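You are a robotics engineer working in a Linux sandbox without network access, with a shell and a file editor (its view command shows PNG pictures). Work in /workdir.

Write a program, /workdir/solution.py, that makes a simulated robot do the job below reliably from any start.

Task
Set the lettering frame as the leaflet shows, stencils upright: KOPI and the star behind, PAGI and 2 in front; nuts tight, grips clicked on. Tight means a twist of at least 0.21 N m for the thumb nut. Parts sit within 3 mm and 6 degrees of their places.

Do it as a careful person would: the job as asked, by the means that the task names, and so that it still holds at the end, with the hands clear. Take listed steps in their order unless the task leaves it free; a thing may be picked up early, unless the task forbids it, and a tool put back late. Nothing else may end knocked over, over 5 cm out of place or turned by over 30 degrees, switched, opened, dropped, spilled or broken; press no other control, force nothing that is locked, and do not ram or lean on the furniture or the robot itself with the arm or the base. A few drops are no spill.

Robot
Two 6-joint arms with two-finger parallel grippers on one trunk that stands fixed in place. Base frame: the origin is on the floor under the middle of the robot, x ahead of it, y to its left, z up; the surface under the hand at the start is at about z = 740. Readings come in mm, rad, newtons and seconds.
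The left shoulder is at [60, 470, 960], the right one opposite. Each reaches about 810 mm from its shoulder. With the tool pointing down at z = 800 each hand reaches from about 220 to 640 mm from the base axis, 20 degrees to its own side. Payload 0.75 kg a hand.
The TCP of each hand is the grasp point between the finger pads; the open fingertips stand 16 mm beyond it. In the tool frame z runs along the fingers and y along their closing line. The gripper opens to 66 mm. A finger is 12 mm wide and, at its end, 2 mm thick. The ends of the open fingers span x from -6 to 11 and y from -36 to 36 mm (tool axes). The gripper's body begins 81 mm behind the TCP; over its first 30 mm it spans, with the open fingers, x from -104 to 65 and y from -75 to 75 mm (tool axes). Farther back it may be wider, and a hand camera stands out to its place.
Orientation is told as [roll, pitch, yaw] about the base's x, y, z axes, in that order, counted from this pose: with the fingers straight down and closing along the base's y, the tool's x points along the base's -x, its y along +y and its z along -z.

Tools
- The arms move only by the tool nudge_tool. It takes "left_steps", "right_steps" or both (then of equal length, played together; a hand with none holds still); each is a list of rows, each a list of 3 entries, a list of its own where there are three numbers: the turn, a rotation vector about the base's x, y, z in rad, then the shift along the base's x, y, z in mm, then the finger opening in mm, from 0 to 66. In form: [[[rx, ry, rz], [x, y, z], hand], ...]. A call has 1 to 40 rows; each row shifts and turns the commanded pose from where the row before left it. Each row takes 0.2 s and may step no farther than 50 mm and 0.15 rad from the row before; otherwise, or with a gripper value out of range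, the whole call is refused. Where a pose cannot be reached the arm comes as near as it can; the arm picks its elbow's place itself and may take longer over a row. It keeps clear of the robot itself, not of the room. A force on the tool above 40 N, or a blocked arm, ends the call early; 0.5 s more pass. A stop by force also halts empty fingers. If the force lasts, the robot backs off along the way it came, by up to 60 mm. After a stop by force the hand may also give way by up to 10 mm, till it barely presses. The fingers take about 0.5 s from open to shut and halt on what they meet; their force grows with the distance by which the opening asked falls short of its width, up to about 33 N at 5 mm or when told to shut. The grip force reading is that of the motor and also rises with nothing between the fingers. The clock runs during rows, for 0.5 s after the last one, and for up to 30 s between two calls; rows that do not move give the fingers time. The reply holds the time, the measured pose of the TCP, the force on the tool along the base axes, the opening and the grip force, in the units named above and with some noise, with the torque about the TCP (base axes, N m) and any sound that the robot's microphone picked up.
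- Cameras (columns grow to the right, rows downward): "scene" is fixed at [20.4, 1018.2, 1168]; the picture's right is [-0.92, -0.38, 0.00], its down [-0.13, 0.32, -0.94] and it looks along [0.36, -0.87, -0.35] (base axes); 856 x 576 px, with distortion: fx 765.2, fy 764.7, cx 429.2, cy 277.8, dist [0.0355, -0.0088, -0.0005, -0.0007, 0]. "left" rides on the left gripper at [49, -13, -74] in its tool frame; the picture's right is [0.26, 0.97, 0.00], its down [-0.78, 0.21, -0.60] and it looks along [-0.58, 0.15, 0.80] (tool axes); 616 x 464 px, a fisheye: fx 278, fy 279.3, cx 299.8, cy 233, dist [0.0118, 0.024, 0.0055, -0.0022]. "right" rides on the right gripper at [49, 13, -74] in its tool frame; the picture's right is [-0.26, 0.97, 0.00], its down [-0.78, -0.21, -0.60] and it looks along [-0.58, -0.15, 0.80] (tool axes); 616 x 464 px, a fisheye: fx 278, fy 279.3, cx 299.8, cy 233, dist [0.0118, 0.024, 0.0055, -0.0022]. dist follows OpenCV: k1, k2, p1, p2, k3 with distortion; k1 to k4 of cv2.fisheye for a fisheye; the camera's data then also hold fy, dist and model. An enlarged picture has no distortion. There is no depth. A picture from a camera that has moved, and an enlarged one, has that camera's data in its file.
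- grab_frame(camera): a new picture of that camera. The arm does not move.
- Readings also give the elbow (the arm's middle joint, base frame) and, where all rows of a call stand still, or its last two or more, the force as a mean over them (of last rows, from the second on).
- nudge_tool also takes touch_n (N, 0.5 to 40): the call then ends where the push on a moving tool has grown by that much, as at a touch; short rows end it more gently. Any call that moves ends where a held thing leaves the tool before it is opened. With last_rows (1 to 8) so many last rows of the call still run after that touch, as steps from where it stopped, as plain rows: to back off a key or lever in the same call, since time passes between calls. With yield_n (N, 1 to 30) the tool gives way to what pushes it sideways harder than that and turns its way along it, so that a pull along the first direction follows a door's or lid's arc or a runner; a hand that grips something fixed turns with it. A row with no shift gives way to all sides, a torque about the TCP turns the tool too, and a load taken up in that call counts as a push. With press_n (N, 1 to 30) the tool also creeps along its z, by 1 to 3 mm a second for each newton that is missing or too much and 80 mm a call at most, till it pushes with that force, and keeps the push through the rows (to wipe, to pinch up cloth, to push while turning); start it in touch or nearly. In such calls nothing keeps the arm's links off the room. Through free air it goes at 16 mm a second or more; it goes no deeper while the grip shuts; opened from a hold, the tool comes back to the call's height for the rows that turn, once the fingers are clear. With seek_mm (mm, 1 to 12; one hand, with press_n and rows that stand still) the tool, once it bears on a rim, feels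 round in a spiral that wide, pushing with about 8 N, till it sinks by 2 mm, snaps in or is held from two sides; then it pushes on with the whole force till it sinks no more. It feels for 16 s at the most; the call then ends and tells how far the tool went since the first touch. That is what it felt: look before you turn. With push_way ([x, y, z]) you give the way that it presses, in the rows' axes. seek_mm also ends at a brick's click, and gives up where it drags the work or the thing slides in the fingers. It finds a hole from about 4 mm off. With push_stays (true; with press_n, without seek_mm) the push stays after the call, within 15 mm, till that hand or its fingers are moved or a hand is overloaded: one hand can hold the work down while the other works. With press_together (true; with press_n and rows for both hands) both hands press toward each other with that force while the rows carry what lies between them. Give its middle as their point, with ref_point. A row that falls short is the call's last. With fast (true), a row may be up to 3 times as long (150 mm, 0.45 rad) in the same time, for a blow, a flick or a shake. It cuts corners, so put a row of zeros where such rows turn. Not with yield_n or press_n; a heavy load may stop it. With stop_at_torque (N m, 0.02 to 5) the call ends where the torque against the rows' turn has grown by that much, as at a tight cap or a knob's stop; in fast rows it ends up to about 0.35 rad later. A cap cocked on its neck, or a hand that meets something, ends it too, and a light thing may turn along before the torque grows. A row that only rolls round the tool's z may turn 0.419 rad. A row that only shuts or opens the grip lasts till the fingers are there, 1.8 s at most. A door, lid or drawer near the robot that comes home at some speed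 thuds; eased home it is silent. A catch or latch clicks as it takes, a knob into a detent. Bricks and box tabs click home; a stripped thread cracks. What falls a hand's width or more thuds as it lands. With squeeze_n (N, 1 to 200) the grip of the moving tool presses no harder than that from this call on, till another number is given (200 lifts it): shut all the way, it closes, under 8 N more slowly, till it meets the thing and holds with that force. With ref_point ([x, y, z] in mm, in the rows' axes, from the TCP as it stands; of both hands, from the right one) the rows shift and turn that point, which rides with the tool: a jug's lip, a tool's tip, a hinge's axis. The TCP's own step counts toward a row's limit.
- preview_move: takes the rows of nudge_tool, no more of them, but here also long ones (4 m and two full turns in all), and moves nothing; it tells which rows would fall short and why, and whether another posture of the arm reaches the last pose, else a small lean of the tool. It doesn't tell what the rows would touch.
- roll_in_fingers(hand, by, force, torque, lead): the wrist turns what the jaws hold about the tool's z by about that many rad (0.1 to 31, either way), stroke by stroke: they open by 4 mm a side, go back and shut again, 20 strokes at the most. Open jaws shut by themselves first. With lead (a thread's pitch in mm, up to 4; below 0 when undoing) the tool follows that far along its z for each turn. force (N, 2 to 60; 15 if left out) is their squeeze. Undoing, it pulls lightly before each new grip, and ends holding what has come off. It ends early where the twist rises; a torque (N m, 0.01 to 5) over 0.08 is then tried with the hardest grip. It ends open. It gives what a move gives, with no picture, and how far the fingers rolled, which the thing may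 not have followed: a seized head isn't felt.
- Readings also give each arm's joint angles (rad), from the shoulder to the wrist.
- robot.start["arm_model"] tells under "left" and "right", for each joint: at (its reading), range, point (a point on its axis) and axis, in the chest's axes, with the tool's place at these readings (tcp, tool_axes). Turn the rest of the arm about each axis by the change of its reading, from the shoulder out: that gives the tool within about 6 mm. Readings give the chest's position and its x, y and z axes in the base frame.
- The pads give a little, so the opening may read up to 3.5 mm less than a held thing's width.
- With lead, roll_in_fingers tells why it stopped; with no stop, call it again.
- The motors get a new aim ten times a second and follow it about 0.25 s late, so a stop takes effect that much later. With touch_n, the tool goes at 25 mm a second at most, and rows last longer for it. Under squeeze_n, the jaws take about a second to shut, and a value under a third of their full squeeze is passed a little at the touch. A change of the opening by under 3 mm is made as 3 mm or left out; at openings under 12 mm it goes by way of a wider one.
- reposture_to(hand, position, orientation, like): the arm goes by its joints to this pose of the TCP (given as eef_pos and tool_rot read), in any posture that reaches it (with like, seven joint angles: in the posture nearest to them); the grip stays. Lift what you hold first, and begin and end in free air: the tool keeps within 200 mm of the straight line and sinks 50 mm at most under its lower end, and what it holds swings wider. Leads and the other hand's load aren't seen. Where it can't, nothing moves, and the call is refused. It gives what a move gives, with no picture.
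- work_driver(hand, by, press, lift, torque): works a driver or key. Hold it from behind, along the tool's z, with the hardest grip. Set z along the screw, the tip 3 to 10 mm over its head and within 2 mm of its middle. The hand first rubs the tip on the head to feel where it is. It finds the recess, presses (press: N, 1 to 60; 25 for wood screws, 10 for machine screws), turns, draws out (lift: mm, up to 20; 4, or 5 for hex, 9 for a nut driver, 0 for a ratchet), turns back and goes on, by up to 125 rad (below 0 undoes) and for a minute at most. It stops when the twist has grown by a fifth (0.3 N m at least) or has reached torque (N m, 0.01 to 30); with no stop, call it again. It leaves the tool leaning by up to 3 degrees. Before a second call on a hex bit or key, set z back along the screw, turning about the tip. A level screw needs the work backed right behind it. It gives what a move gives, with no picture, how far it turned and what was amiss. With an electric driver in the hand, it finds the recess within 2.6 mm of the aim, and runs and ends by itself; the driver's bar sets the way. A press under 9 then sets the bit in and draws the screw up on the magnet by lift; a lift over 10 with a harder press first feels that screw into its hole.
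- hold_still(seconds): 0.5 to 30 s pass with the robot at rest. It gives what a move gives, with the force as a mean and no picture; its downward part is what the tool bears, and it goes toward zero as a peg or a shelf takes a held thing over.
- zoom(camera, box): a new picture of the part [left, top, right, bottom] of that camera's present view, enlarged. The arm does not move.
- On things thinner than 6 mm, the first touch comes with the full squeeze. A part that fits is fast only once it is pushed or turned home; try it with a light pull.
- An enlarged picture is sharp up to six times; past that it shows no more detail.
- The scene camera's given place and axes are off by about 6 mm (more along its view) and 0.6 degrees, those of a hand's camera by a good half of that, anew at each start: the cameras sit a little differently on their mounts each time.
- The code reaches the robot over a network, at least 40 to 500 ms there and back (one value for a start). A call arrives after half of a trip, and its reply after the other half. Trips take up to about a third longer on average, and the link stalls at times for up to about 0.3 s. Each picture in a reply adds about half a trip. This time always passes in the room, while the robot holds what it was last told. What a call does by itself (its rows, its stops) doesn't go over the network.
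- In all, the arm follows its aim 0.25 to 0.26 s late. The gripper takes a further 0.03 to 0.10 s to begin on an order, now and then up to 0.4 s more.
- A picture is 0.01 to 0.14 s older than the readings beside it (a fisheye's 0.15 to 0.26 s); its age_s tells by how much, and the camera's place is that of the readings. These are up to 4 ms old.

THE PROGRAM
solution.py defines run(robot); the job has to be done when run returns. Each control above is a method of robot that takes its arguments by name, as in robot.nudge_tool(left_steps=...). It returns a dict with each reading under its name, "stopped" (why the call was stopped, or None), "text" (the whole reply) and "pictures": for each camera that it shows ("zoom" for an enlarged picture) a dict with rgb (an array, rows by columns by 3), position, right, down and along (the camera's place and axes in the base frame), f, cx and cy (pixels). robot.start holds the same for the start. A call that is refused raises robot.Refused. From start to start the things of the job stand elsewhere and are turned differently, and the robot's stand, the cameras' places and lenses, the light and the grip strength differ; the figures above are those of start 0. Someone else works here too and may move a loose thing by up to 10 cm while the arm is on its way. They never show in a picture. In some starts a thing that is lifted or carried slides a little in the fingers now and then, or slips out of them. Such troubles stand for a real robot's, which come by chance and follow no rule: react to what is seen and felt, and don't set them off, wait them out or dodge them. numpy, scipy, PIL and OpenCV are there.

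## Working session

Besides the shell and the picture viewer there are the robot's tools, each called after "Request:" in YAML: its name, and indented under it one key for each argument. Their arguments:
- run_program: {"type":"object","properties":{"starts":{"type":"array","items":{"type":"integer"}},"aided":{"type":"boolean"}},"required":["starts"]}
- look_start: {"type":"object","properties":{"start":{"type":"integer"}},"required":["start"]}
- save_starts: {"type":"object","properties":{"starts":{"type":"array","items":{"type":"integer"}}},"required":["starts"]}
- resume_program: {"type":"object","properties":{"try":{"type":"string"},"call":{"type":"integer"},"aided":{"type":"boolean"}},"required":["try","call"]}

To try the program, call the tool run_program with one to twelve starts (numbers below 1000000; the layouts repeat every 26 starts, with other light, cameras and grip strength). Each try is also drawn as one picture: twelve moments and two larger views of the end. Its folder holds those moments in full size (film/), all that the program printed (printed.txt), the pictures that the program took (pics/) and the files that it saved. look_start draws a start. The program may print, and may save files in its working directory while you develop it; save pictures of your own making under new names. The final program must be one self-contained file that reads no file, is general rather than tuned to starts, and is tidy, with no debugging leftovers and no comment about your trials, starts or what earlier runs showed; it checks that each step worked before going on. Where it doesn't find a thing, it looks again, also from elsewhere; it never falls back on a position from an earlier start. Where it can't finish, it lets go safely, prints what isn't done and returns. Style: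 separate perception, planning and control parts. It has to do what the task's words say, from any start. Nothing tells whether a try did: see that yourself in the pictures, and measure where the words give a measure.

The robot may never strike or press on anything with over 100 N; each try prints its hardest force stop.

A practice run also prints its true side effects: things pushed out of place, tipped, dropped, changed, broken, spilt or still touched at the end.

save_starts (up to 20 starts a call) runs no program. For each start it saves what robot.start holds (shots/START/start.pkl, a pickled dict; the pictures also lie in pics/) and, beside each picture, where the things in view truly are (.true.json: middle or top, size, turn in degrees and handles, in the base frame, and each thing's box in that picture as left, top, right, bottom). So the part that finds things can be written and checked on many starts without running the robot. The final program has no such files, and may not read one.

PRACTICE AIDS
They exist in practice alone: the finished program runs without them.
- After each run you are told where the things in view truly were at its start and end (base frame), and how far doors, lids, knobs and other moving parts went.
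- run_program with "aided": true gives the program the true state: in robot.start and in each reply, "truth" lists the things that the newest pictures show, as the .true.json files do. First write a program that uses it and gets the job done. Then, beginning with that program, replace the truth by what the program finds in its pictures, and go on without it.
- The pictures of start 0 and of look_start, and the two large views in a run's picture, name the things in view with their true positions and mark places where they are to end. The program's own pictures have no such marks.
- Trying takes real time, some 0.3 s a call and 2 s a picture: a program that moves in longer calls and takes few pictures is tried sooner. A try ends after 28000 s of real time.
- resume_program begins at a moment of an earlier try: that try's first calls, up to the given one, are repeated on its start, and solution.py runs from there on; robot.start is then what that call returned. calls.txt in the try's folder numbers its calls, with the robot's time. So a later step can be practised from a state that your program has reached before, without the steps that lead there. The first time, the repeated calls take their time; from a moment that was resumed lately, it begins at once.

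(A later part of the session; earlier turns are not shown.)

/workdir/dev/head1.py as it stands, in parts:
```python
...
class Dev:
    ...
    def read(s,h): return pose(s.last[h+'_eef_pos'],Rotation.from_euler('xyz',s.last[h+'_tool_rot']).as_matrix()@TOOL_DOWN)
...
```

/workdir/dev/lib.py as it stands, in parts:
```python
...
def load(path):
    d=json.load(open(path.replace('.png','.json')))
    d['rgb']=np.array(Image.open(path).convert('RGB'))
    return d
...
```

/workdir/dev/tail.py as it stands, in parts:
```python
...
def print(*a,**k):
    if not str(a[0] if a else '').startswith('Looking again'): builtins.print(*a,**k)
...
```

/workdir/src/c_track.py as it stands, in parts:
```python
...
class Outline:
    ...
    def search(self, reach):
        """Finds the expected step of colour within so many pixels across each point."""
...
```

```bash
cd /workdir && cat src/c_track.py; cat dev/show.py
```

```text
# =====================================================================================
# Perception: pictures and model fitting
# =====================================================================================

LOOK_NOISE = np.array([0.45, 0.1, 0.06])
SCATTER = np.random.default_rng(0).standard_normal((1500, 6)) * np.linspace(0.7, 2, 1500)[:, None]


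class View:
    """A picture with its camera's lens and pose (axes: right, down, along)."""

    def __init__(self, picture):
        self.rgb = np.ascontiguousarray(picture["rgb"])
        u, _, v = np.linalg.svd(np.array([picture[k] for k in ("right", "down", "along")], float).T)
        self.told = pose(picture["position"], u @ v)
        self.T = self.told.copy()
        self.focal = np.array([picture["f"], picture.get("fy", picture["f"])], float)
        self.centre = np.array([picture["cx"], picture["cy"]], float)
        self.fisheye = picture.get("model") == "fisheye"
        self.k = np.array(picture.get("dist", np.zeros(4)), float)
        red, green, blue = cv2.split(np.log(cv2.GaussianBlur(self.colour, (0, 0), 0.8) + 8))
        self.looks = cv2.merge([(red + green + blue) / 3, red - blue, red - green])
        self.carried, self._blurred = [], (0, self.looks)

    @property
    def at(self):
        return self.T[:3, 3]

    @property
    def colour(self):
        return self.rgb.astype(np.float32)

    @property
    def hand(self):
        """The bodies that ride with the camera."""
        return [Body(b.shape, self.T @ b.T, b.name) for b in self.carried]

    def blurred(self, sigma):
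        if self._blurred[0] != sigma:
            self._blurred = sigma, cv2.GaussianBlur(self.looks, (0, 0), sigma)
        return self._blurred[1]

    def _bend(self, t2):
        k = self.k
        if self.fisheye:
            return 1 + t2 * (k[0] + t2 * (k[1] + t2 * (k[2] + t2 * k[3])))
        return 1 + t2 * (k[0] + t2 * k[1])

    def project(self, points):
        q = (np.asarray(points, float) - self.at) @ self.T[:3, :3]
        r = np.hypot(q[..., 0], q[..., 1]) + 1e-9
        t = np.arctan2(r, q[..., 2])
        t = np.minimum(t, 1.5) if self.fisheye else np.tan(np.minimum(t, 1.05))
        return q[..., :2] * (t * self._bend(t * t) / r)[..., None] * self.focal + self.centre

    def rays(self, pixels):
        q = (np.asarray(pixels, float) - self.centre) / self.focal
        bent = np.linalg.norm(q, axis=-1) + 1e-9
        t = bent
        for _ in range(6):
            t = bent / self._bend(t * t)
        t = t if self.fisheye else np.arctan(t)
        return np.concatenate([q * (np.sin(t) / bent)[..., None], np.cos(t)[..., None]], -1) @ self.T[:3, :3].T

    def on_level(self, pixels, z):
        """Where the rays through these pixels meet the level z."""
        rays = self.rays(pixels)
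        return self.at + rays * ((z - self.at[2]) / np.minimum(rays[..., 2], -1e-3))[..., None]

    def inside(self, pixels, margin=4):
        height, width = self.rgb.shape[:2]
        ok = ((pixels > margin) & (pixels < (width - 1 - margin, height - 1 - margin))).all(-1)
        if self.fisheye:
            ok &= np.linalg.norm(pixels - (width / 2, height / 2), axis=-1) < 0.49 * width - margin
        return ok

    @staticmethod
    def sample(image, pixels):
        flat = np.asarray(pixels, np.float32).reshape(-1, 2)
        count = len(flat)
        flat = np.resize(flat, (count // 1024 + 1, 1024, 2))
        values = cv2.remap(image, flat, None, cv2.INTER_LINEAR, borderMode=cv2.BORDER_REPLICATE)
        return values.reshape((-1,) + image.shape[2:])[:count].reshape(np.shape(pixels)[:-1] + image.shape[2:])

    def visible(self, points, bodies, slack=1.5):
        """Whether the points are in the picture and nothing of the bodies or the hand hides them."""
        offsets = points - self.at
        depth = cast(list(bodies) + self.hand, self.at, unit(offsets))[0]
        return self.inside(self.project(points)) & (depth > np.linalg.norm(offsets, axis=1) - slack)


class Outline:
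    """Points at which a body's paint should end against another paint in one view."""

    def __init__(self, view, body, scene, limit=500, behind=UNKNOWN, clear=3.0):
        self.view, self.body = view, body
        shape, R = body.shape, body.T[:3, :3]
        points = apply(body.T, shape.points)
        facing = np.einsum("ijk,ik->ij", shape.normals, unit(view.at - points) @ R)
        paint = np.where(facing[:, 0] > facing[:, 1], shape.paints[:, 0], shape.paints[:, 1])
        front = facing > 0
        crease = front.all(1) & (shape.paints.max(1) == GREY_SIDE) & (shape.paints.min(1) == GREY)
        keep = np.flatnonzero(((front[:, 0] != front[:, 1]) & (paint != UNKNOWN) | crease)
                              & view.inside(view.project(points)))
        if len(keep) > 3 * limit:
            keep = keep[np.linspace(0, len(keep) - 1, 3 * limit).astype(int)]
        points, paint, crease = points[keep], np.where(crease, GREY, paint)[keep], crease[keep]
        tangents = shape.tangents[keep] @ R.T
        outward = np.where(crease[:, None], shape.normals[keep].sum(1) * (1, 1, 0), shape.normals[keep].sum(1)) @ R.T
        pixels = view.project(points)
        along = view.project(points + tangents * 0.2) - pixels
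        normals = unit(along)[:, ::-1] * (1, -1)
        sign = np.sign(((view.project(points + outward * 0.2) - pixels) * normals).sum(1))
        normals *= sign[:, None]
        bodies = [body] + [b for b in list(scene) + view.hand if b is not body]
        probes = pixels + normals * np.array([-0.7, 1.2, clear])[:, None, None]
        depth, found, owner = (a.reshape(3, -1) for a in cast(bodies, view.at, view.rays(probes.reshape(-1, 2))))
        distance = np.linalg.norm(points - view.at, axis=1)
        found = np.where(owner < 0, behind, found)
        good = (owner[0] == 0) & (depth[0] > distance - 2.5) & (found[1] == found[2]) & (found[1] != paint)
        good &= (depth[1] > distance - 3) & (owner[1] == owner[2]) & (np.linalg.norm(along, axis=1) > 0.02)
        good &= (found[0] != found[1]) & ~((owner[1] == 0) & (found[1] == GREY))
        step = (LOOKS[found[1]] - LOOKS[paint]) / LOOK_NOISE
        size = np.linalg.norm(step, axis=1)
        good &= np.nan_to_num(size) > 0.8
        good = np.flatnonzero(good)
        if len(good) > limit:
            good = good[np.linspace(0, len(good) - 1, limit).astype(int)]
        self.local = shape.points[keep][good]
        self.normals = normals[good]
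        self.weights = (step[good] / size[good, None] / LOOK_NOISE).astype(np.float32)
        self.contrast = size[good]
        self.targets, self.found = pixels[good], np.zeros(len(good), bool)

    def __len__(self):
        return len(self.local)

    def pixels(self):
        return self.view.project(apply(self.body.T, self.local))

    def _profiles(self, image, pixels, offsets):
        across = self.normals[:, None, :] * offsets[None, :, None]
        along = self.normals[:, None, ::-1] * (1.3, -1.3)
        return sum(self.view.sample(image, pixels[:, None] + across + k * along) for k in (-1, 0, 1)) / 3

    def search(self, reach):
        """Finds the expected step of colour within so many pixels across each point."""
        if not len(self):
            return
        pixels, rows = self.pixels(), np.arange(len(self))
        offsets = np.arange(-reach - 1.5, reach + 1.6, 0.5)
        values = np.einsum("ijk,ik->ij", self._profiles(self.view.looks, pixels, offsets), self.weights)
        steps = (values[:, 6:] - values[:, :-6]) / self.contrast[:, None]
        offsets = offsets[3:-3]
        sharp = values[:, 4:-2] - values[:, 2:-4]
        peak = np.zeros(steps.shape, bool)
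        peak[:, 1:-1] = (sharp[:, 1:-1] >= sharp[:, :-2]) & (sharp[:, 1:-1] > sharp[:, 2:])
        merit = np.where(peak, np.minimum(steps, 0.8) * (1 - 0.5 * (offsets / reach) ** 2), 0)
        best = merit.argmax(1)
        self.found = (merit[rows, best] > 0) & (steps[rows, best] > 0.2)
        self.targets = pixels + self.normals * offsets[best, None]
        # The edge lies where the colours of its two sides are mixed half and half.
        fine = np.arange(-2.0, 2.1, 0.5)
        colours = self._profiles(self.view.colour, self.targets, fine)
        first, change = colours[:, 0], colours[:, -1] - colours[:, 0]
        share = np.einsum("ijk,ik->ij", colours - first[:, None], change) / ((change ** 2).sum(1)[:, None] + 1e-6)
        area = (np.clip(share, 0, 1).sum(1) - 0.5) * 0.5
        self.targets += self.normals * np.clip(2.0 - area, -1, 1)[:, None]

    def misses(self):
        return ((self.pixels() - self.targets) * self.normals).sum(1)

    def slopes(self):
        """The points and how their misses change as they move."""
        points = apply(self.body.T, self.local)
        shifted = self.view.project(points + 0.1 * np.eye(3)[:, None]) - self.view.project(points)
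        return points, (shifted * self.normals).sum(2).T / 0.1

    def agreement(self, tolerance=1.3):
        """How many of the points have their edge."""
        return int((self.found & (np.abs(self.misses()) < tolerance)).sum()) if len(self) else 0


def fit(pairs, things, expected, information, scene, reaches=(8, 4, 2.5), riders=(), **outline_options):
    """Moves things (views or bodies) till the outlines of the (view, body) pairs lie on the pictures' edges.

    The information matrix holds them to their expected poses; the riders go with the last of the things.
    Returns the outlines and the poses' covariance.
    """
    slot = {id(thing): slice(6 * i, 6 * i + 6) for i, thing in enumerate(things)}
    outlines = []
    for turn_number, reach in enumerate(reaches):
        if turn_number == 0 or reaches[turn_number - 1] > 3:
            outlines = [Outline(view, body, scene, **outline_options) for view, body in pairs]
        for outline in outlines:
            outline.search(reach)
        for scale in np.geomspace(reach * 0.7, max(reach * 0.2, 0.6), 4):
            H = information.copy()
            g = information @ np.concatenate([gap(thing.T, T) for thing, T in zip(things, expected)])
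            for outline in filter(len, outlines):
                miss = outline.misses()
                points, slopes = outline.slopes()
                weight = outline.found / (1 + (miss / scale) ** 2) ** 2 / max(scale, 1.2) ** 2
                J = np.zeros((len(miss), len(g)))
                for thing, sign in ((things[-1] if outline.body in riders else outline.body, 1), (outline.view, -1)):
                    if id(thing) in slot:
                        J[:, slot[id(thing)]] = sign * np.c_[slopes, np.cross(points - thing.at, slopes)]
                H += J.T @ (J * weight[:, None])
                g += J.T @ (miss * weight)
            step = -np.linalg.solve(H, g)
            for thing in things:
                before, thing.T = thing.T, moved(thing.T, step[slot[id(thing)]])
            for rider in riders:
                rider.T = things[-1].T @ inverse(before) @ rider.T
    return outlines, np.linalg.inv(H)


def agreement(outlines, tolerance=1.3):
    """The share of outline points that have their edge, and their number."""
    count = sum(o.agreement(tolerance) for o in outlines)
    return count / max(sum(map(len, outlines)), 1), count


def merit_of(outlines, tolerance=0.9):
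    """From 0 to 1: how closely the outlines lie on the pictures' edges; few points count for less."""
    misses = np.concatenate([np.where(o.found, o.misses(), 99) for o in outlines if len(o)] + [[99] * 6])
    return float(np.exp(-0.5 * (misses / tolerance) ** 2).mean())


def edge_scores(outlines, pixel_sets, blur):
    """For each trial placing of the outlines' points, how much of the expected steps is there."""
    view = outlines[0].view
    looks = view.blurred(blur / 2)
    normals = np.vstack([o.normals for o in outlines]) * blur
    weights = np.vstack([o.weights / o.contrast[:, None] for o in outlines])
    steps = view.sample(looks, pixel_sets + normals) - view.sample(looks, pixel_sets - normals)
    return (np.clip((steps * weights).sum(-1), -0.2, 0.7) * view.inside(pixel_sets)).mean(-1)


def aim_view(view, bodies, scene, angle, rolls=(0,)):
    """Coarse search for a view's orientation within this angle."""
    outlines = [o for o in (Outline(view, b, scene, 300 // len(bodies) + 40) for b in bodies) if len(o)]
    if not outlines:
        return
    points = np.vstack([apply(o.body.T, o.local) for o in outlines]) - view.at
    blur = max(2.5, angle * view.focal[0] / 8)
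    grid = np.arange(-angle, angle + 1e-6, blur / view.focal[0])
    trials = np.array(list(itertools.product(grid, grid, rolls))) @ view.T[:3, :3].T
    pixels = view.project(np.einsum("nj,tjk->tnk", points, Rotation.from_rotvec(trials).as_matrix()) + view.at)
    scores = edge_scores(outlines, pixels, blur) * (1 - 0.1 * (trials ** 2).sum(1) / angle ** 2)
    view.T = moved(view.T, np.r_[0, 0, 0, trials[scores.argmax()]])


def promising_poses(body, views, scene, information, behind, count):
    """So many poses of a body, about as far off as the information allows, at which its edges match best."""
    outlines = [o for o in (Outline(view, body, scene, 80, behind) for view in views) if len(o)]
    if not outlines:
        return []
    steps = SCATTER @ np.linalg.cholesky(np.linalg.inv(information)).T
    turns = Rotation.from_rotvec(steps[:, 3:]).as_matrix().swapaxes(1, 2)
    pixels = [o.view.project(o.local @ body.T[:3, :3].T @ turns + body.at + steps[:, None, :3]) for o in outlines]
    scores = sum(len(o) * edge_scores([o], placings, 4) for o, placings in zip(outlines, pixels))
    pixels, poses = np.hstack(pixels), []
    for _ in range(count):
        best = scores.argmax()
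        poses.append(moved(body.T, steps[best]))
        scores[np.linalg.norm(pixels - pixels[best], axis=2).mean(1) < 5] = -np.inf
    return poses
exec(open('/workdir/dev/lib.py').read())
import argparse
p=argparse.ArgumentParser();p.add_argument('run');p.add_argument('idx',type=int,nargs='+');p.add_argument('-k',type=float,default=1);p.add_argument('-n',type=int,default=3);p.add_argument('-f',default='dev/a.png');p.add_argument('-r',action='store_true');p.add_argument('-c',type=int,nargs=4)
a=p.parse_args();show(a.run,a.idx,a.k,a.n,a.f,not a.r,a.c)
```

```bash
cd /workdir && python3 dev/show.py 050_start108 103 104 105 106 107 108 && cat dev/lib.py | head -80
```

```text
import sys,glob,json,pickle,time
from PIL import Image
for f in sorted(glob.glob('/workdir/src/*.py')):
    exec(compile(open(f).read(),f,'exec'))
np.set_printoptions(precision=2,suppress=True,linewidth=170)
def load(path):
    d=json.load(open(path.replace('.png','.json')))
    d['rgb']=np.array(Image.open(path).convert('RGB'))
    return d
def save(im,f='/workdir/dev/a.png'): Image.fromarray(im).save(f)
def hcat(L):
    h=max(a.shape[0] for a in L);return np.hstack([np.pad(a,((0,h-a.shape[0]),(0,0),(0,0))) for a in L])
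def vcat(L):
    w=max(a.shape[1] for a in L);return np.vstack([np.pad(a,((0,0),(0,w-a.shape[1]),(0,0))) for a in L])
def tile(L,n): return vcat([hcat(L[i:i+n]) for i in range(0,len(L),n)])
def draw(view,outlines,k=2,crop=None,text=None,gam=1):
    im=cv2.resize(view.rgb,None,fx=k,fy=k,interpolation=cv2.INTER_CUBIC)
    if gam!=1: im=(255*(im/255.)**gam).astype(np.uint8)
    for o in outlines:
        if o.view is not view or not len(o): continue
        for p,f,m in zip(o.pixels(),o.found,o.misses()):
            q=(p+.5)*k-.5
            cv2.circle(im,(int(q[0]*16),int(q[1]*16)),16,(0,255,0) if f and abs(m)<1.3 else (255,0,255) if f else (255,255,0),-1,cv2.LINE_AA,4)
    if crop: im=np.ascontiguousarray(im[int(max(0,crop[1])*k):int(crop[3]*k),int(max(0,crop[0])*k):int(crop[2]*k)])
    if text: cv2.putText(im,text,(3,14),0,.5,(255,255,0))
    return im
def mount(h):
    s=1 if h=='right' else -1
    R=np.array([[-.26*s,.97,0],[-.78,-.21*s,-.6],[-.58,-.15*s,.8]]).T
    u,_,v=np.linalg.svd(R);return pose((49,13*s,-74),u@v)
DOWN0=np.diag([-1.,1,-1])
def toolpose(r,h): return pose(r[h+'_eef_pos'],Rotation.from_euler('xyz',r[h+'_tool_rot']).as_matrix()@DOWN0)
OFF={0:(0,0),1:(0,0),2:(-50,0),3:(0,50),4:(100,-100),5:(100,-50),6:(0,0),7:(50,-50),8:(0,-50),9:(0,-100),10:(0,50),11:(0,-100),12:(50,-50),13:(50,50),14:(50,-50),15:(0,0),16:(0,50),17:(0,-100),18:(0,0),19:(0,-100),20:(0,50),21:(0,0),22:(0,0),23:(0,0),24:(50,-50),25:(50,50)}
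def truth0(s):
    T={}
    for c in ['scene','left','right']:
        for t in json.load(open(f'/workdir/shots/{s%26}/pics/000_{c}.true.json'))['things']:
            T[(t['name'],tuple(t['centre']))]=t
    return list(T.values())
def scene0(s,F=(501,160)):
    ox,oy=OFF[s%26]
    T=flat_pose(F[0]+ox,F[1]+oy,752)
    B=[Body(FRAME,T,'frame'),Body(BENCH,T.copy(),'bench'),Body(PLATE,flat_pose(471+ox,485+oy,765,np.pi/2),'plate')]
    B+=[Body(STENCIL,flat_pose(*t['centre'],np.radians(t['yaw']+90)),t['name']) for t in truth0(s) if 'stencil' in t['name']]
    return B
def rig0(st):
    ch={h:Kinematics(st['arm_model'][h],np.array(st['chest position'])) for h in HANDS}
    M={h:inverse(toolpose(st,h))@View(st['pictures'][h]).told for h in HANDS}
    cal=Calibration(ch,M);sc=Scene();return cal,sc,Sight(cal,sc)
def replay(run):
    L=pickle.load(open(f'runs/{run}/log.pkl','rb'));st=L[0]['start'];cal,sc,si=rig0(st)
    v=si.view(st['pictures']['left'],'left',66);si.fit_mount(v);assert si.find_frame(v)
    si.fit_mount(si.view(st['pictures']['right'],'right',66));V=[]
    for e in L[1:]:
        if 'pic' not in e: continue
        v=si.view(e['pic'],e['h'],e['opening']);si.fit_mount(v);ok=si.find_frame(v) if e['first'] else si.localise(v)
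        v.ok=ok;v.rel=inverse(sc.frame.T)@v.T;V.append(v)
    for v in V: si.localise(v,learn=False)
    return cal,sc,si,V
import glob as _g
R9=sorted(p.split('/')[-1] for p in _g.glob('/workdir/runs/009_*'))
def fullscene(run):
    cal,sc,si,V=replay(run)
    for n,T in pickle.load(open(f'dev/parts_{run}.pkl','rb')): sc.parts.append(Body({'stencil':STENCIL,'nut':NUT,'grip':KNOB}[n],T,n))
    return cal,sc,si,V
def angs(T): return (tool_angles(T)/DEG).round().astype(int)
def shape_of(n): return {'nut':NUT,'grip':KNOB,'plate':PLATE}.get(n,STENCIL)
def runviews(run):
    run=sorted(_g.glob(f'/workdir/runs/{run}*'))[-1];L=pickle.load(open(run+'/log.pkl','rb'))
    P=[p for p in sorted(_g.glob(run+'/pics/*.png'),key=lambda p:int(p.split('/')[-1].split('_')[0])) if not p.split('/')[-1].startswith('000') and 'zoom' not in p and 'scene' not in p]
    return L,P
def getview(L,P,i):
    d=L['V'][i];v=View(load(P[i]));v.T=d['T'];v.d=d;v.side=d['side']
    sh=[b.shape for b in hand_bodies(np.eye(4),0)]+([shape_of(d['load'])] if d['load'] else [])
    v.carried=[Body(s,T) for s,T in zip(sh,d['carried'])] if 'carried' in d else hand_bodies(inverse(mount(d['side'])),d['opening'])
    sc=Scene();sc.put_frame(d['frame'] if d.get('frame') is not None else flat_pose(501,160,752));sc.parts=[Body(shape_of(n),T,n) for n,T in d['parts']]
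    if d.get('bench') is not None: sc.bench.T=d['bench']
    return v,sc
def show(run,idx,k=1,n=3,f='dev/a.png',over=True,crop=None):
    L,P=runviews(run);ims=[]
```

View /workdir/dev/a.png

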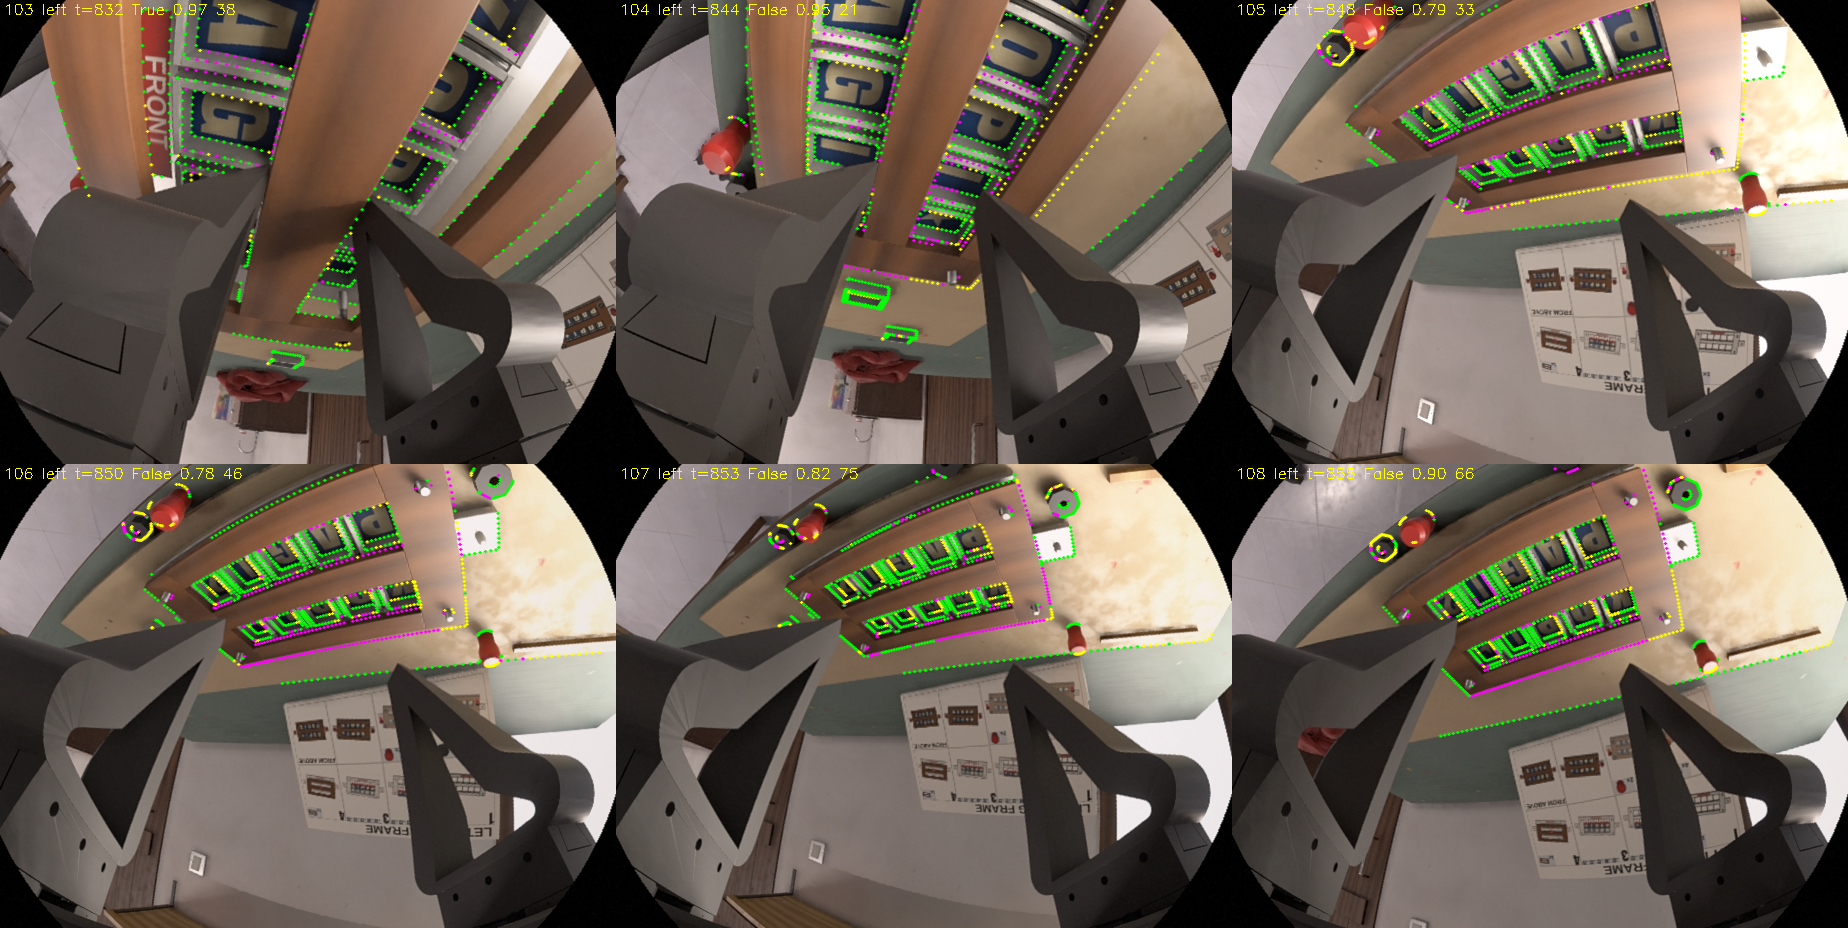

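```bash
cd /workdir && cat > dev/t1.py <<'EOF'
import glob,pickle,re
for r in sorted(glob.glob('/workdir/runs/0[45][0-9]_start*')):
    try: S=open(r+'/said.txt').read();L=pickle.load(open(r+'/log.pkl','rb'))
    except Exception as e: continue
    m=re.search(r'seated plate.*view (\d+)',S)
    if not m: continue
    i=int(m.group(1));V=L['V']
    print(r.split('/')[-1],[(V[k]['placed'],round(V[k]['share'],2),V[k]['count']) for k in range(i-2,i+1) if V[k]['load'] is None], m.group(0)[13:70])
EOF
python3 dev/t1.py | tail -45; for s in 91 93 94; do echo == $s; grep -n 'TROUBLE' runs/050_start$s/said.txt; done
```

```text
044_start22 [(True, 1.0, 31)] 0.88 [-0.6  0.8 -0.1] [-0.2  0.1 -0.1] slide [ 0.6  0.  -
044_start23 [(True, 1.0, 31)] 0.92 [ 0.8 -0.3  0.3] [0.1 0.3 0. ] slide [ 0.3  0.4 -0. 
044_start34 [(False, 0.63, 24), (True, 0.93, 63)] 0.9 [-1.2 -1.1  1.3] [-0.2  0.3 -0.5] slide [-36.2   5.3 
044_start43 [(True, 1.0, 31)] 0.87 [-1.  -0.3 -0.1] [0.1 0.1 0.1] slide [-27.7   3.1   
045_start29 [(True, 0.97, 33)] 0.85 [-0.3 -0.8 -0.4] [-0.1  0.   0.1] slide [ 0.  -0.2 -
045_start44 [(True, 1.0, 32)] 0.9 [ 1.  -1.3  0.4] [0.  0.2 0. ] slide [ 0.6 -0.  -0.2]
045_start48 [(True, 1.0, 32)] 0.84 [-0.2  0.2 -0. ] [0.  0.  0.1] slide [ 0.4  0.2 -0. 
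045_start69 [(True, 1.0, 33)] 0.93 [0.2 0.1 0.4] [0.  0.2 0. ] slide [-26.6   6.3   2.5
045_start71 [(True, 1.0, 43)] 0.92 [-0.5  0.2  0.2] [-0.   0.3 -0. ] slide [-34.7   1. 
045_start73 [(False, 0.97, 29), (True, 1.0, 63)] 0.92 [-1.2  0.4  0.5] [0.2 0.2 0.2] slide [ 0.7  0.4 -0.2
045_start76 [(True, 0.93, 41)] 0.91 [-0.1 -1.1  0.1] [0.1 0.1 0. ] slide [-63.    6.4   
047_start49 [(False, 1.0, 30), (True, 1.0, 65)] 0.87 [-1.3 -1.1  0.5] [ 0.   0.2 -0.1] slide [ 0.4 -0.1  
048_start49 [(False, 1.0, 29), (True, 1.0, 66)] 0.86 [-0.6 -1.1  0.4] [-0.   0.2 -0.1] slide [-0.  -0.   
049_start102 [(True, 0.9, 45)] 0.88 [-0.5 -0.1  2.9] [-1.4  0.4 -0.1] slide [-75.2   0.2
049_start103 [(True, 1.0, 33)] 0.9 [-0.7  1.1  0.2] [-0.1  0.1  0.1] slide [ 0.6  0.1 -0
049_start78 [(True, 1.0, 37)] 0.91 [0.4 0.2 0.1] [ 0.   0.1 -0.1] slide [ 0.1  0.5 -0.1
049_start79 [(True, 1.0, 34)] 0.92 [-0.9  1.2  0.1] [-0.   0.1  0. ] slide [ 1.3 -0.3 -
049_start80 [(True, 1.0, 34)] 0.88 [-0.4  0.4 -0. ] [ 0.   0.  -0.1] slide [ 1.1 -0.3  
049_start82 [(False, 1.0, 13), (False, 0.9, 37), (True, 0.95, 53)] 0.88 [-1.2 -0.1  0.6] [ 0.1  0.3 -0.2] slide [-88.1   4.6
049_start83 [(True, 0.95, 36)] 0.92 [ 0.  -0.5  0.2] [ 0.   0.1 -0. ] slide [-97.    3.1
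049_start85 [(True, 0.94, 31)] 0.89 [-0.2 -0.1  0. ] [ 0.2  0.2 -0.2] slide [-71.4  -8.6
049_start86 [(True, 1.0, 38)] 0.92 [0.5 0.3 0.3] [0.  0.2 0.1] slide [-22.8   6.6   2.1
049_start87 [(True, 0.97, 37)] 0.91 [-0.5  0.3  0.3] [0.1 0.2 0. ] slide [-22.7   3.3   
049_start88 [(True, 1.0, 35)] 0.9 [-0.4  0.4 -0.3] [-0.1  0.2 -0.2] slide [ 0.3 -0.5 -0
049_start90 [(True, 0.96, 43)] 0.91 [-0.4  1.   0.2] [ 0.   0.2 -0. ] slide [-61.9   1.6
050_start101 [(False, 1.0, 30), (True, 1.0, 64)] 0.8 [-0.1 -0.6  0.5] [0.  0.2 0.4] slide [ 1.3 -0.2 -0.6]
050_start128 [(True, 0.98, 41)] 0.91 [ 0.3 -1.  -0.1] [0.1 0.3 0. ] slide [-65.1   7.8   
050_start129 [(True, 1.0, 34)] 0.92 [ 0.1 -0.4  0.3] [ 0.  0. -0.] slide [ 2.8  0.5 -0.6
050_start84 [(False, 1.0, 30), (True, 1.0, 60)] 0.93 [-1.   0.4  0.7] [-0.   0.2 -0.1] slide [0.6 0.2 0. 
050_start89 [(False, 1.0, 35), (True, 0.99, 77)] 0.88 [ 0.4 -0.8  0. ] [0.2 0.6 0.4] slide [-33.1   1.3   
050_start91 [(True, 0.97, 31)] 0.88 [ 0.5  0.6 -0.1] [-0.1  0.1  0.1] slide [ 0.3  0.  -
050_start92 [(True, 1.0, 42)] 0.9 [-1.   0.8  0.2] [ 0.1  0.1 -0. ] slide [-61.4   8.4 
050_start93 [(False, 0.88, 29), (True, 1.0, 68)] 0.74 [-0.3  0.9  3.1] [-0.3  3.  -0.5] slide [ 0.3  0.4 -
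050_start94 [(True, 0.97, 31)] 0.88 [-0.9  0.5  0. ] [ 0.  -0.   0.2] slide [ 0.2  0.2 -
050_start95 [(True, 1.0, 42)] 0.91 [ 0.7 -0.5  0.3] [ 0.1  0.2 -0.2] slide [-27.4   7.1
050_start98 [(True, 1.0, 34)] 0.91 [-0.7  0.   0.3] [0.  0.1 0.1] slide [ 1.2  0.2 -0.3
== 91
57:TROUBLE set_stencil the part is not where it was t 213.8
238:TROUBLE set_nut the nut does not go over its stud t 716.5
== 93
156:TROUBLE set_stencil the hand was stopped t 466.9
181:TROUBLE set_stencil the hand was stopped t 540.5
225:TROUBLE set_plate the plate has not sunk onto the stencils t 606.0
240:TROUBLE set_nut the part is not where it was t 637.0
370:TROUBLE set_nut no grip reaches t 1459.8
371:TROUBLE set_nut no grip reaches t 1462.7
372:TROUBLE set_nut no grip reaches t 1464.5
== 94
47:TROUBLE set_stencil the stencil has not sunk into its pocket t 152.3
59:TROUBLE set_stencil the stencil has not sunk into its pocket t 183.2
80:TROUBLE set_stencil the stencil has not sunk into its pocket t 242.8
125:TROUBLE set_stencil the stencil has not sunk into its pocket t 356.3
145:TROUBLE set_stencil the stencil has not sunk into its pocket t 405.3
168:TROUBLE set_stencil the stencil has not sunk into its pocket t 465.2
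```

```bash
cd /workdir && sed -n 140,245p runs/050_start93/said.txt | grep -v review | cut -c1-200; echo ...; sed -n 362,395p runs/050_start93/said.txt | cut -c1-200
```

```text
  sign G [13.9 39.9] G [13.9 24.  24. ]
  seated G 0.8 [ 0.5 -1.3  1.1] [-1.3  0.7  0.4] slide [0.3 0.  0. ] view 55
pick A [ 445.5 -232.8  760. ] right 40.0 [  0 -23   0] skew 0 cost 7.7 last False t 427.1
  seen 0.81 [ 0.4 -0.   0.1] view 56
  sign A [ 5.3 72.1] A [ 5.3 61.  68.5]
  miss [ 0.7 -0.9 -1.4] opening 39.2 grip force 32.9
  lifted [ 2.3  0.5 25.2]
  swivels [36.2 12.4 64.7 14.7 66.  13.3 63.2]
  grip 0.66 [-8.1  0.3 11.8] [ -0.5 -27.4   0.2] view 57 True 0.97 31 [ 0.  -0.   0.2]
  place [375.  99. 760.] [-89 -50   0] hover miss [-0.3  0.5 -0.4] end miss [-0.9 -1.1  1.2] [-3.5 -6.4  4.9]
  lies 0.68 [-0.8 -0.5  0.3]
pick A [374.2  98.5 760.3] left 52.0 [180   0   1] skew 0 cost 3.3 last True t 451.8
  seen 0.86 [-0.1  0.2 -0.5] view 59
  sign A [ 9.  70.5] A [ 9.  62.2 65.5]
  SURPRISE [ 0.2  7.1 -8.8  1.2  1.   0.7]
  BLOCKED? 1 [-1.7 -8.8  7.5] [-0.7 -3.6 15.4]
TROUBLE set_stencil the hand was stopped t 466.9
pick A [374.1  98.6 759.7] left 52.0 [0 0 0] skew 0 cost 3.3 last True t 472.8
  seen 0.88 [-0.6 -6.1  0.3] view 61
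  sign A [ 8.5 62.1] A [ 8.5 53.3 58.2]
  miss [-0.4 -1.5  0.7] opening 50.8 grip force 33.3
  lifted [-0.4 -0.8 24.8]
  grip 0.69 [ 0.9 -0.   0.5] [ 0.1  0.2 -0.3] view 62 True 1.0 108 [ 0.1 -0.1 -0.1]
  place [478.  205.4 768. ] [90  0  0] hover miss [ 0.4  0.9 -1.1] end miss [-0.8  0.7  0.8] [1.1 0.1 2.5]
  sign A [10.5 64.1] A [10.5 50.8 55.2]
  seated A 0.8 [-0.7  0.7  0.1] [-0.7  0.2  0.1] slide [ 0.1 -0.4 -0. ] view 63
pick P [625.6 -85.9 760.1] right 40.0 [178 -30   0] skew 0 cost 8.5 last False t 492.6
  seen 0.82 [ 0.2 -0.1  0. ] view 64
  sign P [ 12.1 141.5] P [12.1 67.  83.1]
  miss [ 0.9  0.4 -0. ] opening 39.2 grip force 33.2
  lifted [ 1.2  0.5 25.2]
  grip 0.79 [-0.8  0.2  1.3] [-0.5 -2.9 -0.1] view 65 True 0.94 33 [-0.1 -0.1  0.1]
  place [375.  99. 760.] [-90 -34   0] hover miss [ 1.  -0.1 -0.8] end miss [1.2 1.  1.5] [0.9 0.5 1. ]
  place [375.  99. 760.] [-90 -34   0] hover miss [ 1.  -0.1 -0.8] end miss [ 0.5 -0.  -0.1] [4.8 6.3 3.7]
  lies 0.8 [0.9 0.3 0. ]
pick P [375.9  99.3 760. ] left 52.0 [179   0   0] skew 0 cost 3.3 last True t 526.4
  [67] left NOT PLACED 0.93 28 1 [-0.1  0.   0.1] [-0.   0.1 -0.1]
  seen 0.86 [ 0.  -0.2 -0.4] view 67
  sign P [  5.3 135.1] P [ 5.3 64.8 79.5]
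  SURPRISE [ 2.5  8.1 -5.2  0.6  0.6  0.9]
  BLOCKED? 1 [-2.3 -8.6  3.9] [ 1.7 -8.   9.1]
TROUBLE set_stencil the hand was stopped t 540.5
pick P [375.9  99.1 759.7] left 52.0 [0 0 0] skew 0 cost 3.3 last True t 546.4
  seen 0.87 [-0.6 -3.7  0.1] view 69
  sign P [  7.1 138.7] P [ 7.1 55.7 72. ]
  miss [ 0.5 -0.7  0.7] opening 50.8 grip force 33.1
  lifted [-2.1  0.7 23.1]
  grip 0.69 [ 0.1 -0.   0.4] [ 0.2 -0.   0. ] view 70 True 1.0 72 [-0.  -0.   0.1]
  place [478.2 250.  768. ] [90  0  0] hover miss [-0.4  0.7 -1.9] end miss [-0.9  1.   1.6] [-1.3  0.6  5.1]
  place [478.2 250.  768. ] [90  0  0] hover miss [-0.4  0.7 -1.9] end miss [-0.1  0.  -0.5] [-5.8  3.4  2.5]
  sign P [  7.8 134.1] P [ 7.8 55.4 68.1]
  seated P 0.74 [ 1.  -2.1  1.5] [-1.7  0.3  0.8] slide [ 0.5  0.9 -0.1] view 71
DONE the front row
CHECKPOINT s4 t 564.9
      0.83 [-0.2  0.8 -0.2  0.2  0.3  0. ] True
      0.87 [-0.4  0.6  0.1  0.   0.4  0.5] True
      0.84 [-0.7  0.8  0.3 -0.1  0.6 -0.1] True
      0.78 [ 0.1 -0.3  0.4  0.1  0.5 -0.1] True
      0.77 [-0.8  1.1  0.5  0.2  0.5  0.2] True
      0.79 [-0.3  0.4 -0.4 -0.   0.1  0.1] True
      0.83 [ 0.1  0.6  0.1 -0.   0.5  0. ] True
      0.79 [ 0.4 -0.4 -0.3 -0.3  0.4  0.1] True
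      0.8 [-0.7  1.   0.2  0.   0.6  0.2] True
      0.7 [ 0.2 -0.1  0.6  1.2  0.9  0.7] True
pick plate [486.8 486.1 764.6] left 33 [ 0 -7  0] skew 0 cost 3.2 last True t 575.5
  seen 0.75 [-0.1 -0.   0.6] view 76
  miss [-1.3  0.9 -0.7] opening 32.6 grip force 33.8
  lifted [ 0.2  0.2 25.3]
  grip 0.85 [-1.3 -0.1  2.2] [-0.2  0.3 -0. ] view 77 True 0.97 69 [-0.1  0.  -0. ]
  grip 0.84 [-0.4  0.1  0.1] [ 0.   0.  -0.1] view 78 True 0.97 39 [-0.1  0.   0.1]
  hover 0.7 [-0.6  0.9 -2.4  0.2  0.3 -0.2]
  down1 [-0.5  1.9 13.  -0.   0.  -0.1] [-0.1 -0.8  0.3]
  down2 [-0.2  1.8  2.3 -0.3 -0.   0.2] [-4.7  2.1 10.2]
  [79] left NOT PLACED 0.88 29 0 [0.1 0.  0.1] [-0. -0. -0.]
  seated plate 0.74 [-0.3  0.9  3.1] [-0.3  3.  -0.5] slide [ 0.3  0.4 -0. ] view 80
TROUBLE set_plate the plate has not sunk onto the stencils t 606.0
pick plate [517.1 162.3 782.1] left 33 [90 -8  3] skew 0 cost 3.2 last True t 608.3
  seen 0.8 [-0.2  0.2 -0.1] view 82
  miss [0.5 1.  0.3] opening 32.6 grip force 33.1
  lifted [-0.8  0.3 21.4]
  grip 0.87 [-0.2 -0.1  0.5] [-0.1 -1.  -0.1] view 83 True 0.94 68 [ 0.1  0.  -0.1]
  grip 0.85 [ 0.2 -0.1  0.1] [-0.  -0.1  0. ] view 84 True 0.98 40 [ 0.   0.  -0.1]
  hover -0.2 [ 0.1  0.3 -0.8  0.1  0.2 -0.1]
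  down1 [-0.   1.  11.6  0.2  0.3  0. ] [0.6 0.2 0.4]
  down2 [ 1.   0.   0.1  0.1 -0.   0.1] [-0.4  1.6  7.9]
  seated plate 0.89 [ 0.8 -0.8  0.4] [-0.1  0.2  0.1] slide [ 0.1  0.  -0. ] view 85
DONE the clamp plate
CHECKPOINT s5 t 628.9
pick nut [385.7  33.2 760.1] left 27.5 [-9 37  0] skew 0 cost 5.7 last True t 628.9
  seen 0.0 [0. 0. 0.] view 86
TROUBLE set_nut the part is not where it was t 637.0
  gone nut [378.8 -19.8 760.1] 0.0
  found [('nut', [332, 85, 761], 8), ('nut', [541, -238, 768], 126)] of ['nut', 'nut']
pick nut [331.6  85.5 761. ] left 27.5 [-147   30   -4] skew 0 cost 5.5 last True t 649.5
  seen 0.88 [ 0.6 -0.   0.2] view 90
  miss [-0.5  0.2  0.3] opening 26.8 grip force 32.9
...
  stroke  -1 180 w26.6 h42.90 miss [-0.2  0.1  0.2] felt [ 1.1 -0. ] F [ 1.9 -0.4  7. ] Mz 0.12 t 1379.6
  stroke  -1 180 w26.6 h42.27 miss [-0.2  0.8  0.7] felt [0.7 0.1] F [ 2.2 -0.7  9.6] Mz 0.09 t 1394.8
  sighted [86.3 85.4] [ 1.  -0.4  0.7  0.1  0.2 -0.2] change [-0.1  0.   0. ] view 116 True slide [-10.6  -0.4   0.7]
  stroke  -0 180 w26.6 h41.65 miss [-0.2  0.7  0.9] felt [ 1.  -0.2] F [0.3 0.  8. ] Mz 0.06 t 1411.2
  stroke  -1 180 w26.6 h41.02 miss [-0.4  0.7  0.6] felt [ 0.9 -0.1] F [-5.1  2.6  7.5] Mz 0.06 t 1427.5
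  stroke  -1 180 w26.6 h40.40 miss [-0.7  1.   1. ] felt [1.  0.2] F [-0.4  0.6  9. ] Mz 0.05 t 1443.6
  stroke  -1  56 w26.6 h40.20 miss [-0.4 -0.3  1.1] felt [0.7 0.3] F [-2.4  1.2  7.3] Mz 0.07 t 1454.5
  nut seen [73.6 47.2 73.  46.9 71.9 29.9] [ 0.3 -0.2  1.3 -0.1 -0.5 -0.4] view 117 slide [-10.4   0.2   1. ]
TROUBLE set_nut no grip reaches t 1459.8
TROUBLE set_nut no grip reaches t 1462.7
TROUBLE set_nut no grip reaches t 1464.5
  gone nut [ 540.9 -238.5  768.3] 0.26
  found [('nut', [382, 151, 760], 0)] of ['nut']
pick nut [381.6 150.9 760.1] left 27.5 [43  7  0] skew 0 cost 3.1 last True t 1506.9
  seen 0.77 [-0.5 -0.2  0.5] view 135
  miss [ 0.7 -0.5 -0.8] opening 26.8 grip force 33.2
  lifted [ 0.7 -0.6 26.4]
  grip 0.77 [ 0.7  0.1 -1. ] [-0.5 -0.5 -0.8] view 136 True 0.82 131
  post 0.7 [0.6 0.4 0. ]
  tap [3.9 3.9] [3.8 3.3 8.6] [5.5 2.9 0. ] [ 0.5 -0.7 15.7]
  tap [0. 0.] [-1.3 -0.6 11. ] [-0.5  0.1 -3.9] [-2.2  2.4 11.7]
  nut turned [ 0.4  0.2 -0.1] [-3.4  4.5  3.5] felt [0.  0.7 1.4]
swing left 15 135
  sighted [82.8 80.8] [-0.4 -0.1  0.9  0.  -0.5  0.6] change [-0.6 -0.1  0. ] view 137 True slide [-10.6   1.1   1. ]
  stroke  14 121 w26.8 h46.72 miss [ 0.2  1.5 -1.5] felt [-0.4  0.1] F [-6.4  5.8  1.4] Mz 0.08 t 1554.3
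  stroke  -0 136 w26.6 h46.25 miss [-1.2 -0.8  0.8] felt [-0.8  0.5] F [-8.5  8.9  4.7] Mz 0.05 t 1565.6
  stroke   1 134 w26.8 h45.78 miss [-1.   0.   0.7] felt [-1.2  0.8] F [-8.2 10.   6. ] Mz 0.03 t 1576.7
  stroke   0 136 w26.8 h45.31 miss [-1.  -0.6  1. ] felt [-1.6  0.9] F [-11.2  11.    5.8] Mz 0.04 t 1587.9
  sighted [57.1 54.9] [ 0.4 -0.1  0.6  0.1 -0.7 -0.3] change [-0.7 -0.2  0. ] view 138 True slide [-11.5   1.3   0.2]
  stroke   1 133 w26.8 h44.85 miss [-1.1  0.7  0.1] felt [0.  0.1] F [-7.1  7.8  4.3] Mz 0.03 t 1600.7
  stroke  -0 136 w26.6 h44.38 miss [-2.  -1.   1.7] felt [-0.8  0.6] F [-12.   10.7   7.4] Mz 0.09 t 1611.8
  stroke   0 135 w26.6 h43.91 miss [-1.5 -1.1  1.1] felt [-1.8  1. ] F [-9.7 10.1  6.9] Mz 0.06 t 1623.0
  stroke   0 135 w26.8 h43.44 miss [-1.1 -0.5  0.9] felt [-2.4  1.1] F [-10.3   8.2   5.6] Mz 0.06 t 1634.3
  [139] left NOT PLACED 0.61 55 1 [ 0.  -0.  -0.1] [-0.  0. -0.]
```

```bash
cd /workdir && sed -n 36,84p runs/050_start94/said.txt | cut -c1-200; grep -n 'seated' runs/050_start94/said.txt | cut -c1-120 | head -30
```

```text
  sign I [2.5 2.5] I [ 2.5  2.5 94.5]
  seated I 0.81 [-0.6 -0.7 -2. ] [ 1.4 -1.8 -0.2] slide [-0.1  0.1  0. ] view 22
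pick P [332.9 -56.2 760. ] left 52.0 [90 -7  0] skew 0 cost 3.4 last True t 132.6
  seen 0.7 [ 0.1  0.1 -0.2] view 23
  sign P [ 37.8 170.7] P [ 37.8  94.4 109.4]
  miss [ 0.2 -0.5  0.2] opening 50.8 grip force 33.1
  lifted [ 0.4  0.  24.6]
  grip 0.69 [-0.2  0.1  0.3] [0.6 1.1 0.8] view 24 True 0.92 147 [ 0.1 -0.1  0.2]
  place [526.  194.4 768. ] [90 -6  1] hover miss [ 0.1  0.8 -0.4] end miss [-0.7  0.2 -0.1] [-1.3  0.7  2.7]
  sign P [  9.8 144.2] P [ 9.8 65.1 81.6]
  seated P 0.72 [-0.7  0.  -0.5] [-0.3 -3.7 -0.5] slide [-0.   0.2  0. ] view 25
TROUBLE set_stencil the stencil has not sunk into its pocket t 152.3
  sign P [  6.  127.6] P [ 6.  53.1 68.8]
  seated P 0.74 [-1.4  0.5  0.6] [1.1 0.8 0.5] slide [-0.   0.1 -0.1] view 28
pick O [ 333. -200.  760.] left 52.0 [ 90 -45   0] skew 0 cost 6.9 last True t 161.1
  seen 0.73 [ 0.2 -0.   0.3] view 29
  sign O [8.4 8.4] O [ 8.4  8.4 24.4]
  miss [-0.1  0.   1. ] opening 50.8 grip force 33.6
  lifted [-1.   0.5 25.6]
  grip 0.62 [0.5 0.3 2.2] [ 0.4 -1.   0.1] view 30 True 0.94 186 [ 0.1 -0.1  0.2]
  place [526.1 238.5 771. ] [ 90 -46   0] hover miss [-0.4 -0.6 -0.3] end miss [-0.3  0.3 -0.8] [-4.9  0.9  2.3]
  sign O [7. 7.] O [ 7.   7.  23.6]
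  seated O 0.72 [-0.2  0.4 -0.7] [ 2.  -1.9  1.4] slide [-0.1  0.  -0. ] view 31
TROUBLE set_stencil the stencil has not sunk into its pocket t 183.2
  sign O [6.7 6.7] O [ 6.7  6.7 19.9]
  seated O 0.69 [-0.7  0.8  0.4] [0.8 0.6 0.7] slide [-0.3  0.2 -0.1] view 34
pick K [ 498.7 -128.   760. ] right 40.0 [-180   -8    0] skew 0 cost 7.4 last False t 192.2
  seen 0.77 [0.1 0.1 0. ] view 35
  sign K [11.2 99.3] K [11.2 61.3 62.6]
  miss [0.4 1.3 0.5] opening 38.8 grip force 32.8
  lifted [ 0.1 -0.1 25.2]
  grip 0.69 [0.1 0.2 0.2] [-1.   1.2  0. ] view 36 True 0.98 45 [-0. -0.  0.]
  place [341. -60. 760.] [ 0 -6 -1] hover miss [ 0.2 -0.6 -1.1] end miss [0.2 1.4 1.5] [-2.1 -3.4  2.1]
  place [341. -60. 760.] [ 0 -6 -1] hover miss [ 0.2 -0.6 -1.1] end miss [0.  1.3 0.1] [5.1 6.2 8.3]
  lies 0.78 [-0.5 -0.9 -0.3]
pick K [340.5 -60.9 759.7] left 52.0 [90 -7  0] skew 0 cost 3.5 last True t 219.5
  seen 0.79 [0.1 0.1 0.2] view 38
  sign K [25.4 65.4] K [25.4 55.4 56.7]
  miss [ 0.9 -0.1  0.7] opening 50.8 grip force 33.3
  lifted [ 0.3 -0.5 24.5]
  grip 0.79 [-0.4  0.2  0.6] [0.6 1.3 0. ] view 39 True 0.99 116 [-0.   0.2 -0. ]
  place [525.9 282.8 768. ] [-90  -6   1] hover miss [-0.6 -0.5  0. ] end miss [-0.5 -0.3  0.1] [ 1.1 -0.4  2.3]
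  sign K [23. 70.] K [23.  59.1 60.5]
  seated K 0.8 [-0.6 -0.1  0.7] [3.  0.3 0. ] slide [-0.3  0.1 -0.1] view 40
TROUBLE set_stencil the stencil has not sunk into its pocket t 242.8
  sign K [ 7.8 49.3] K [ 7.8 39.1 39.4]
  seated K 0.72 [-1.1 -0.2  0.5] [1.3 0.7 0. ] slide [-0.6  0.3 -0.1] view 43
DONE the back row
CHECKPOINT s3 t 249.0
28:  seated * 0.77 [-0.1 -0.1 -1.6] [ 1.9 -1.4 -0.4] slide [-0.1  0.1  0.1] view 19
37:  seated I 0.81 [-0.6 -0.7 -2. ] [ 1.4 -1.8 -0.2] slide [-0.1  0.1  0. ] view 22
46:  seated P 0.72 [-0.7  0.  -0.5] [-0.3 -3.7 -0.5] slide [-0.   0.2  0. ] view 25
49:  seated P 0.74 [-1.4  0.5  0.6] [1.1 0.8 0.5] slide [-0.   0.1 -0.1] view 28
58:  seated O 0.72 [-0.2  0.4 -0.7] [ 2.  -1.9  1.4] slide [-0.1  0.  -0. ] view 31
61:  seated O 0.69 [-0.7  0.8  0.4] [0.8 0.6 0.7] slide [-0.3  0.2 -0.1] view 34
79:  seated K 0.8 [-0.6 -0.1  0.7] [3.  0.3 0. ] slide [-0.3  0.1 -0.1] view 40
82:  seated K 0.72 [-1.1 -0.2  0.5] [1.3 0.7 0. ] slide [-0.6  0.3 -0.1] view 43
94:  seated 2 0.7 [-0.9 -0.2 -1.8] [-0.5 -1.8 -0.4] slide [0.2 0.4 0. ] view 46
104:  seated I 0.74 [-0.3 -0.7  0. ] [ 1.   0.7 -0.6] slide [ 0.1  0.4 -0.1] view 49
124:  seated G 0.72 [-1.1  0.3 -0.9] [ 0.1 -3.2 -0.6] slide [ 0.4  0.1 -0. ] view 55
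127:  seated G 0.7 [-1.3  0.4  0.6] [1.2 1.  0.6] slide [-0.2  0.2 -0.2] view 58
144:  seated A 0.8 [ 0.2  0.2 -0.7] [-3.  -0.7  0.5] slide [0.2 0.4 0. ] view 64
147:  seated A 0.73 [ 0.   0.3 -0.2] [2.3 0.4 0.6] slide [-0.1  0.1 -0.1] view 67
167:  seated P 0.74 [-1.1  0.7 -1.2] [ 0.2 -2.7 -0.8] slide [ 0.1 -0.  -0. ] view 73
170:  seated P 0.77 [-0.9  0.6 -0.3] [1.8 0.3 0.5] slide [-0.5  0.1 -0. ] view 76
202:  seated plate 0.88 [-0.9  0.5  0. ] [ 0.  -0.   0.2] slide [ 0.2  0.2 -0.1] view 84
```

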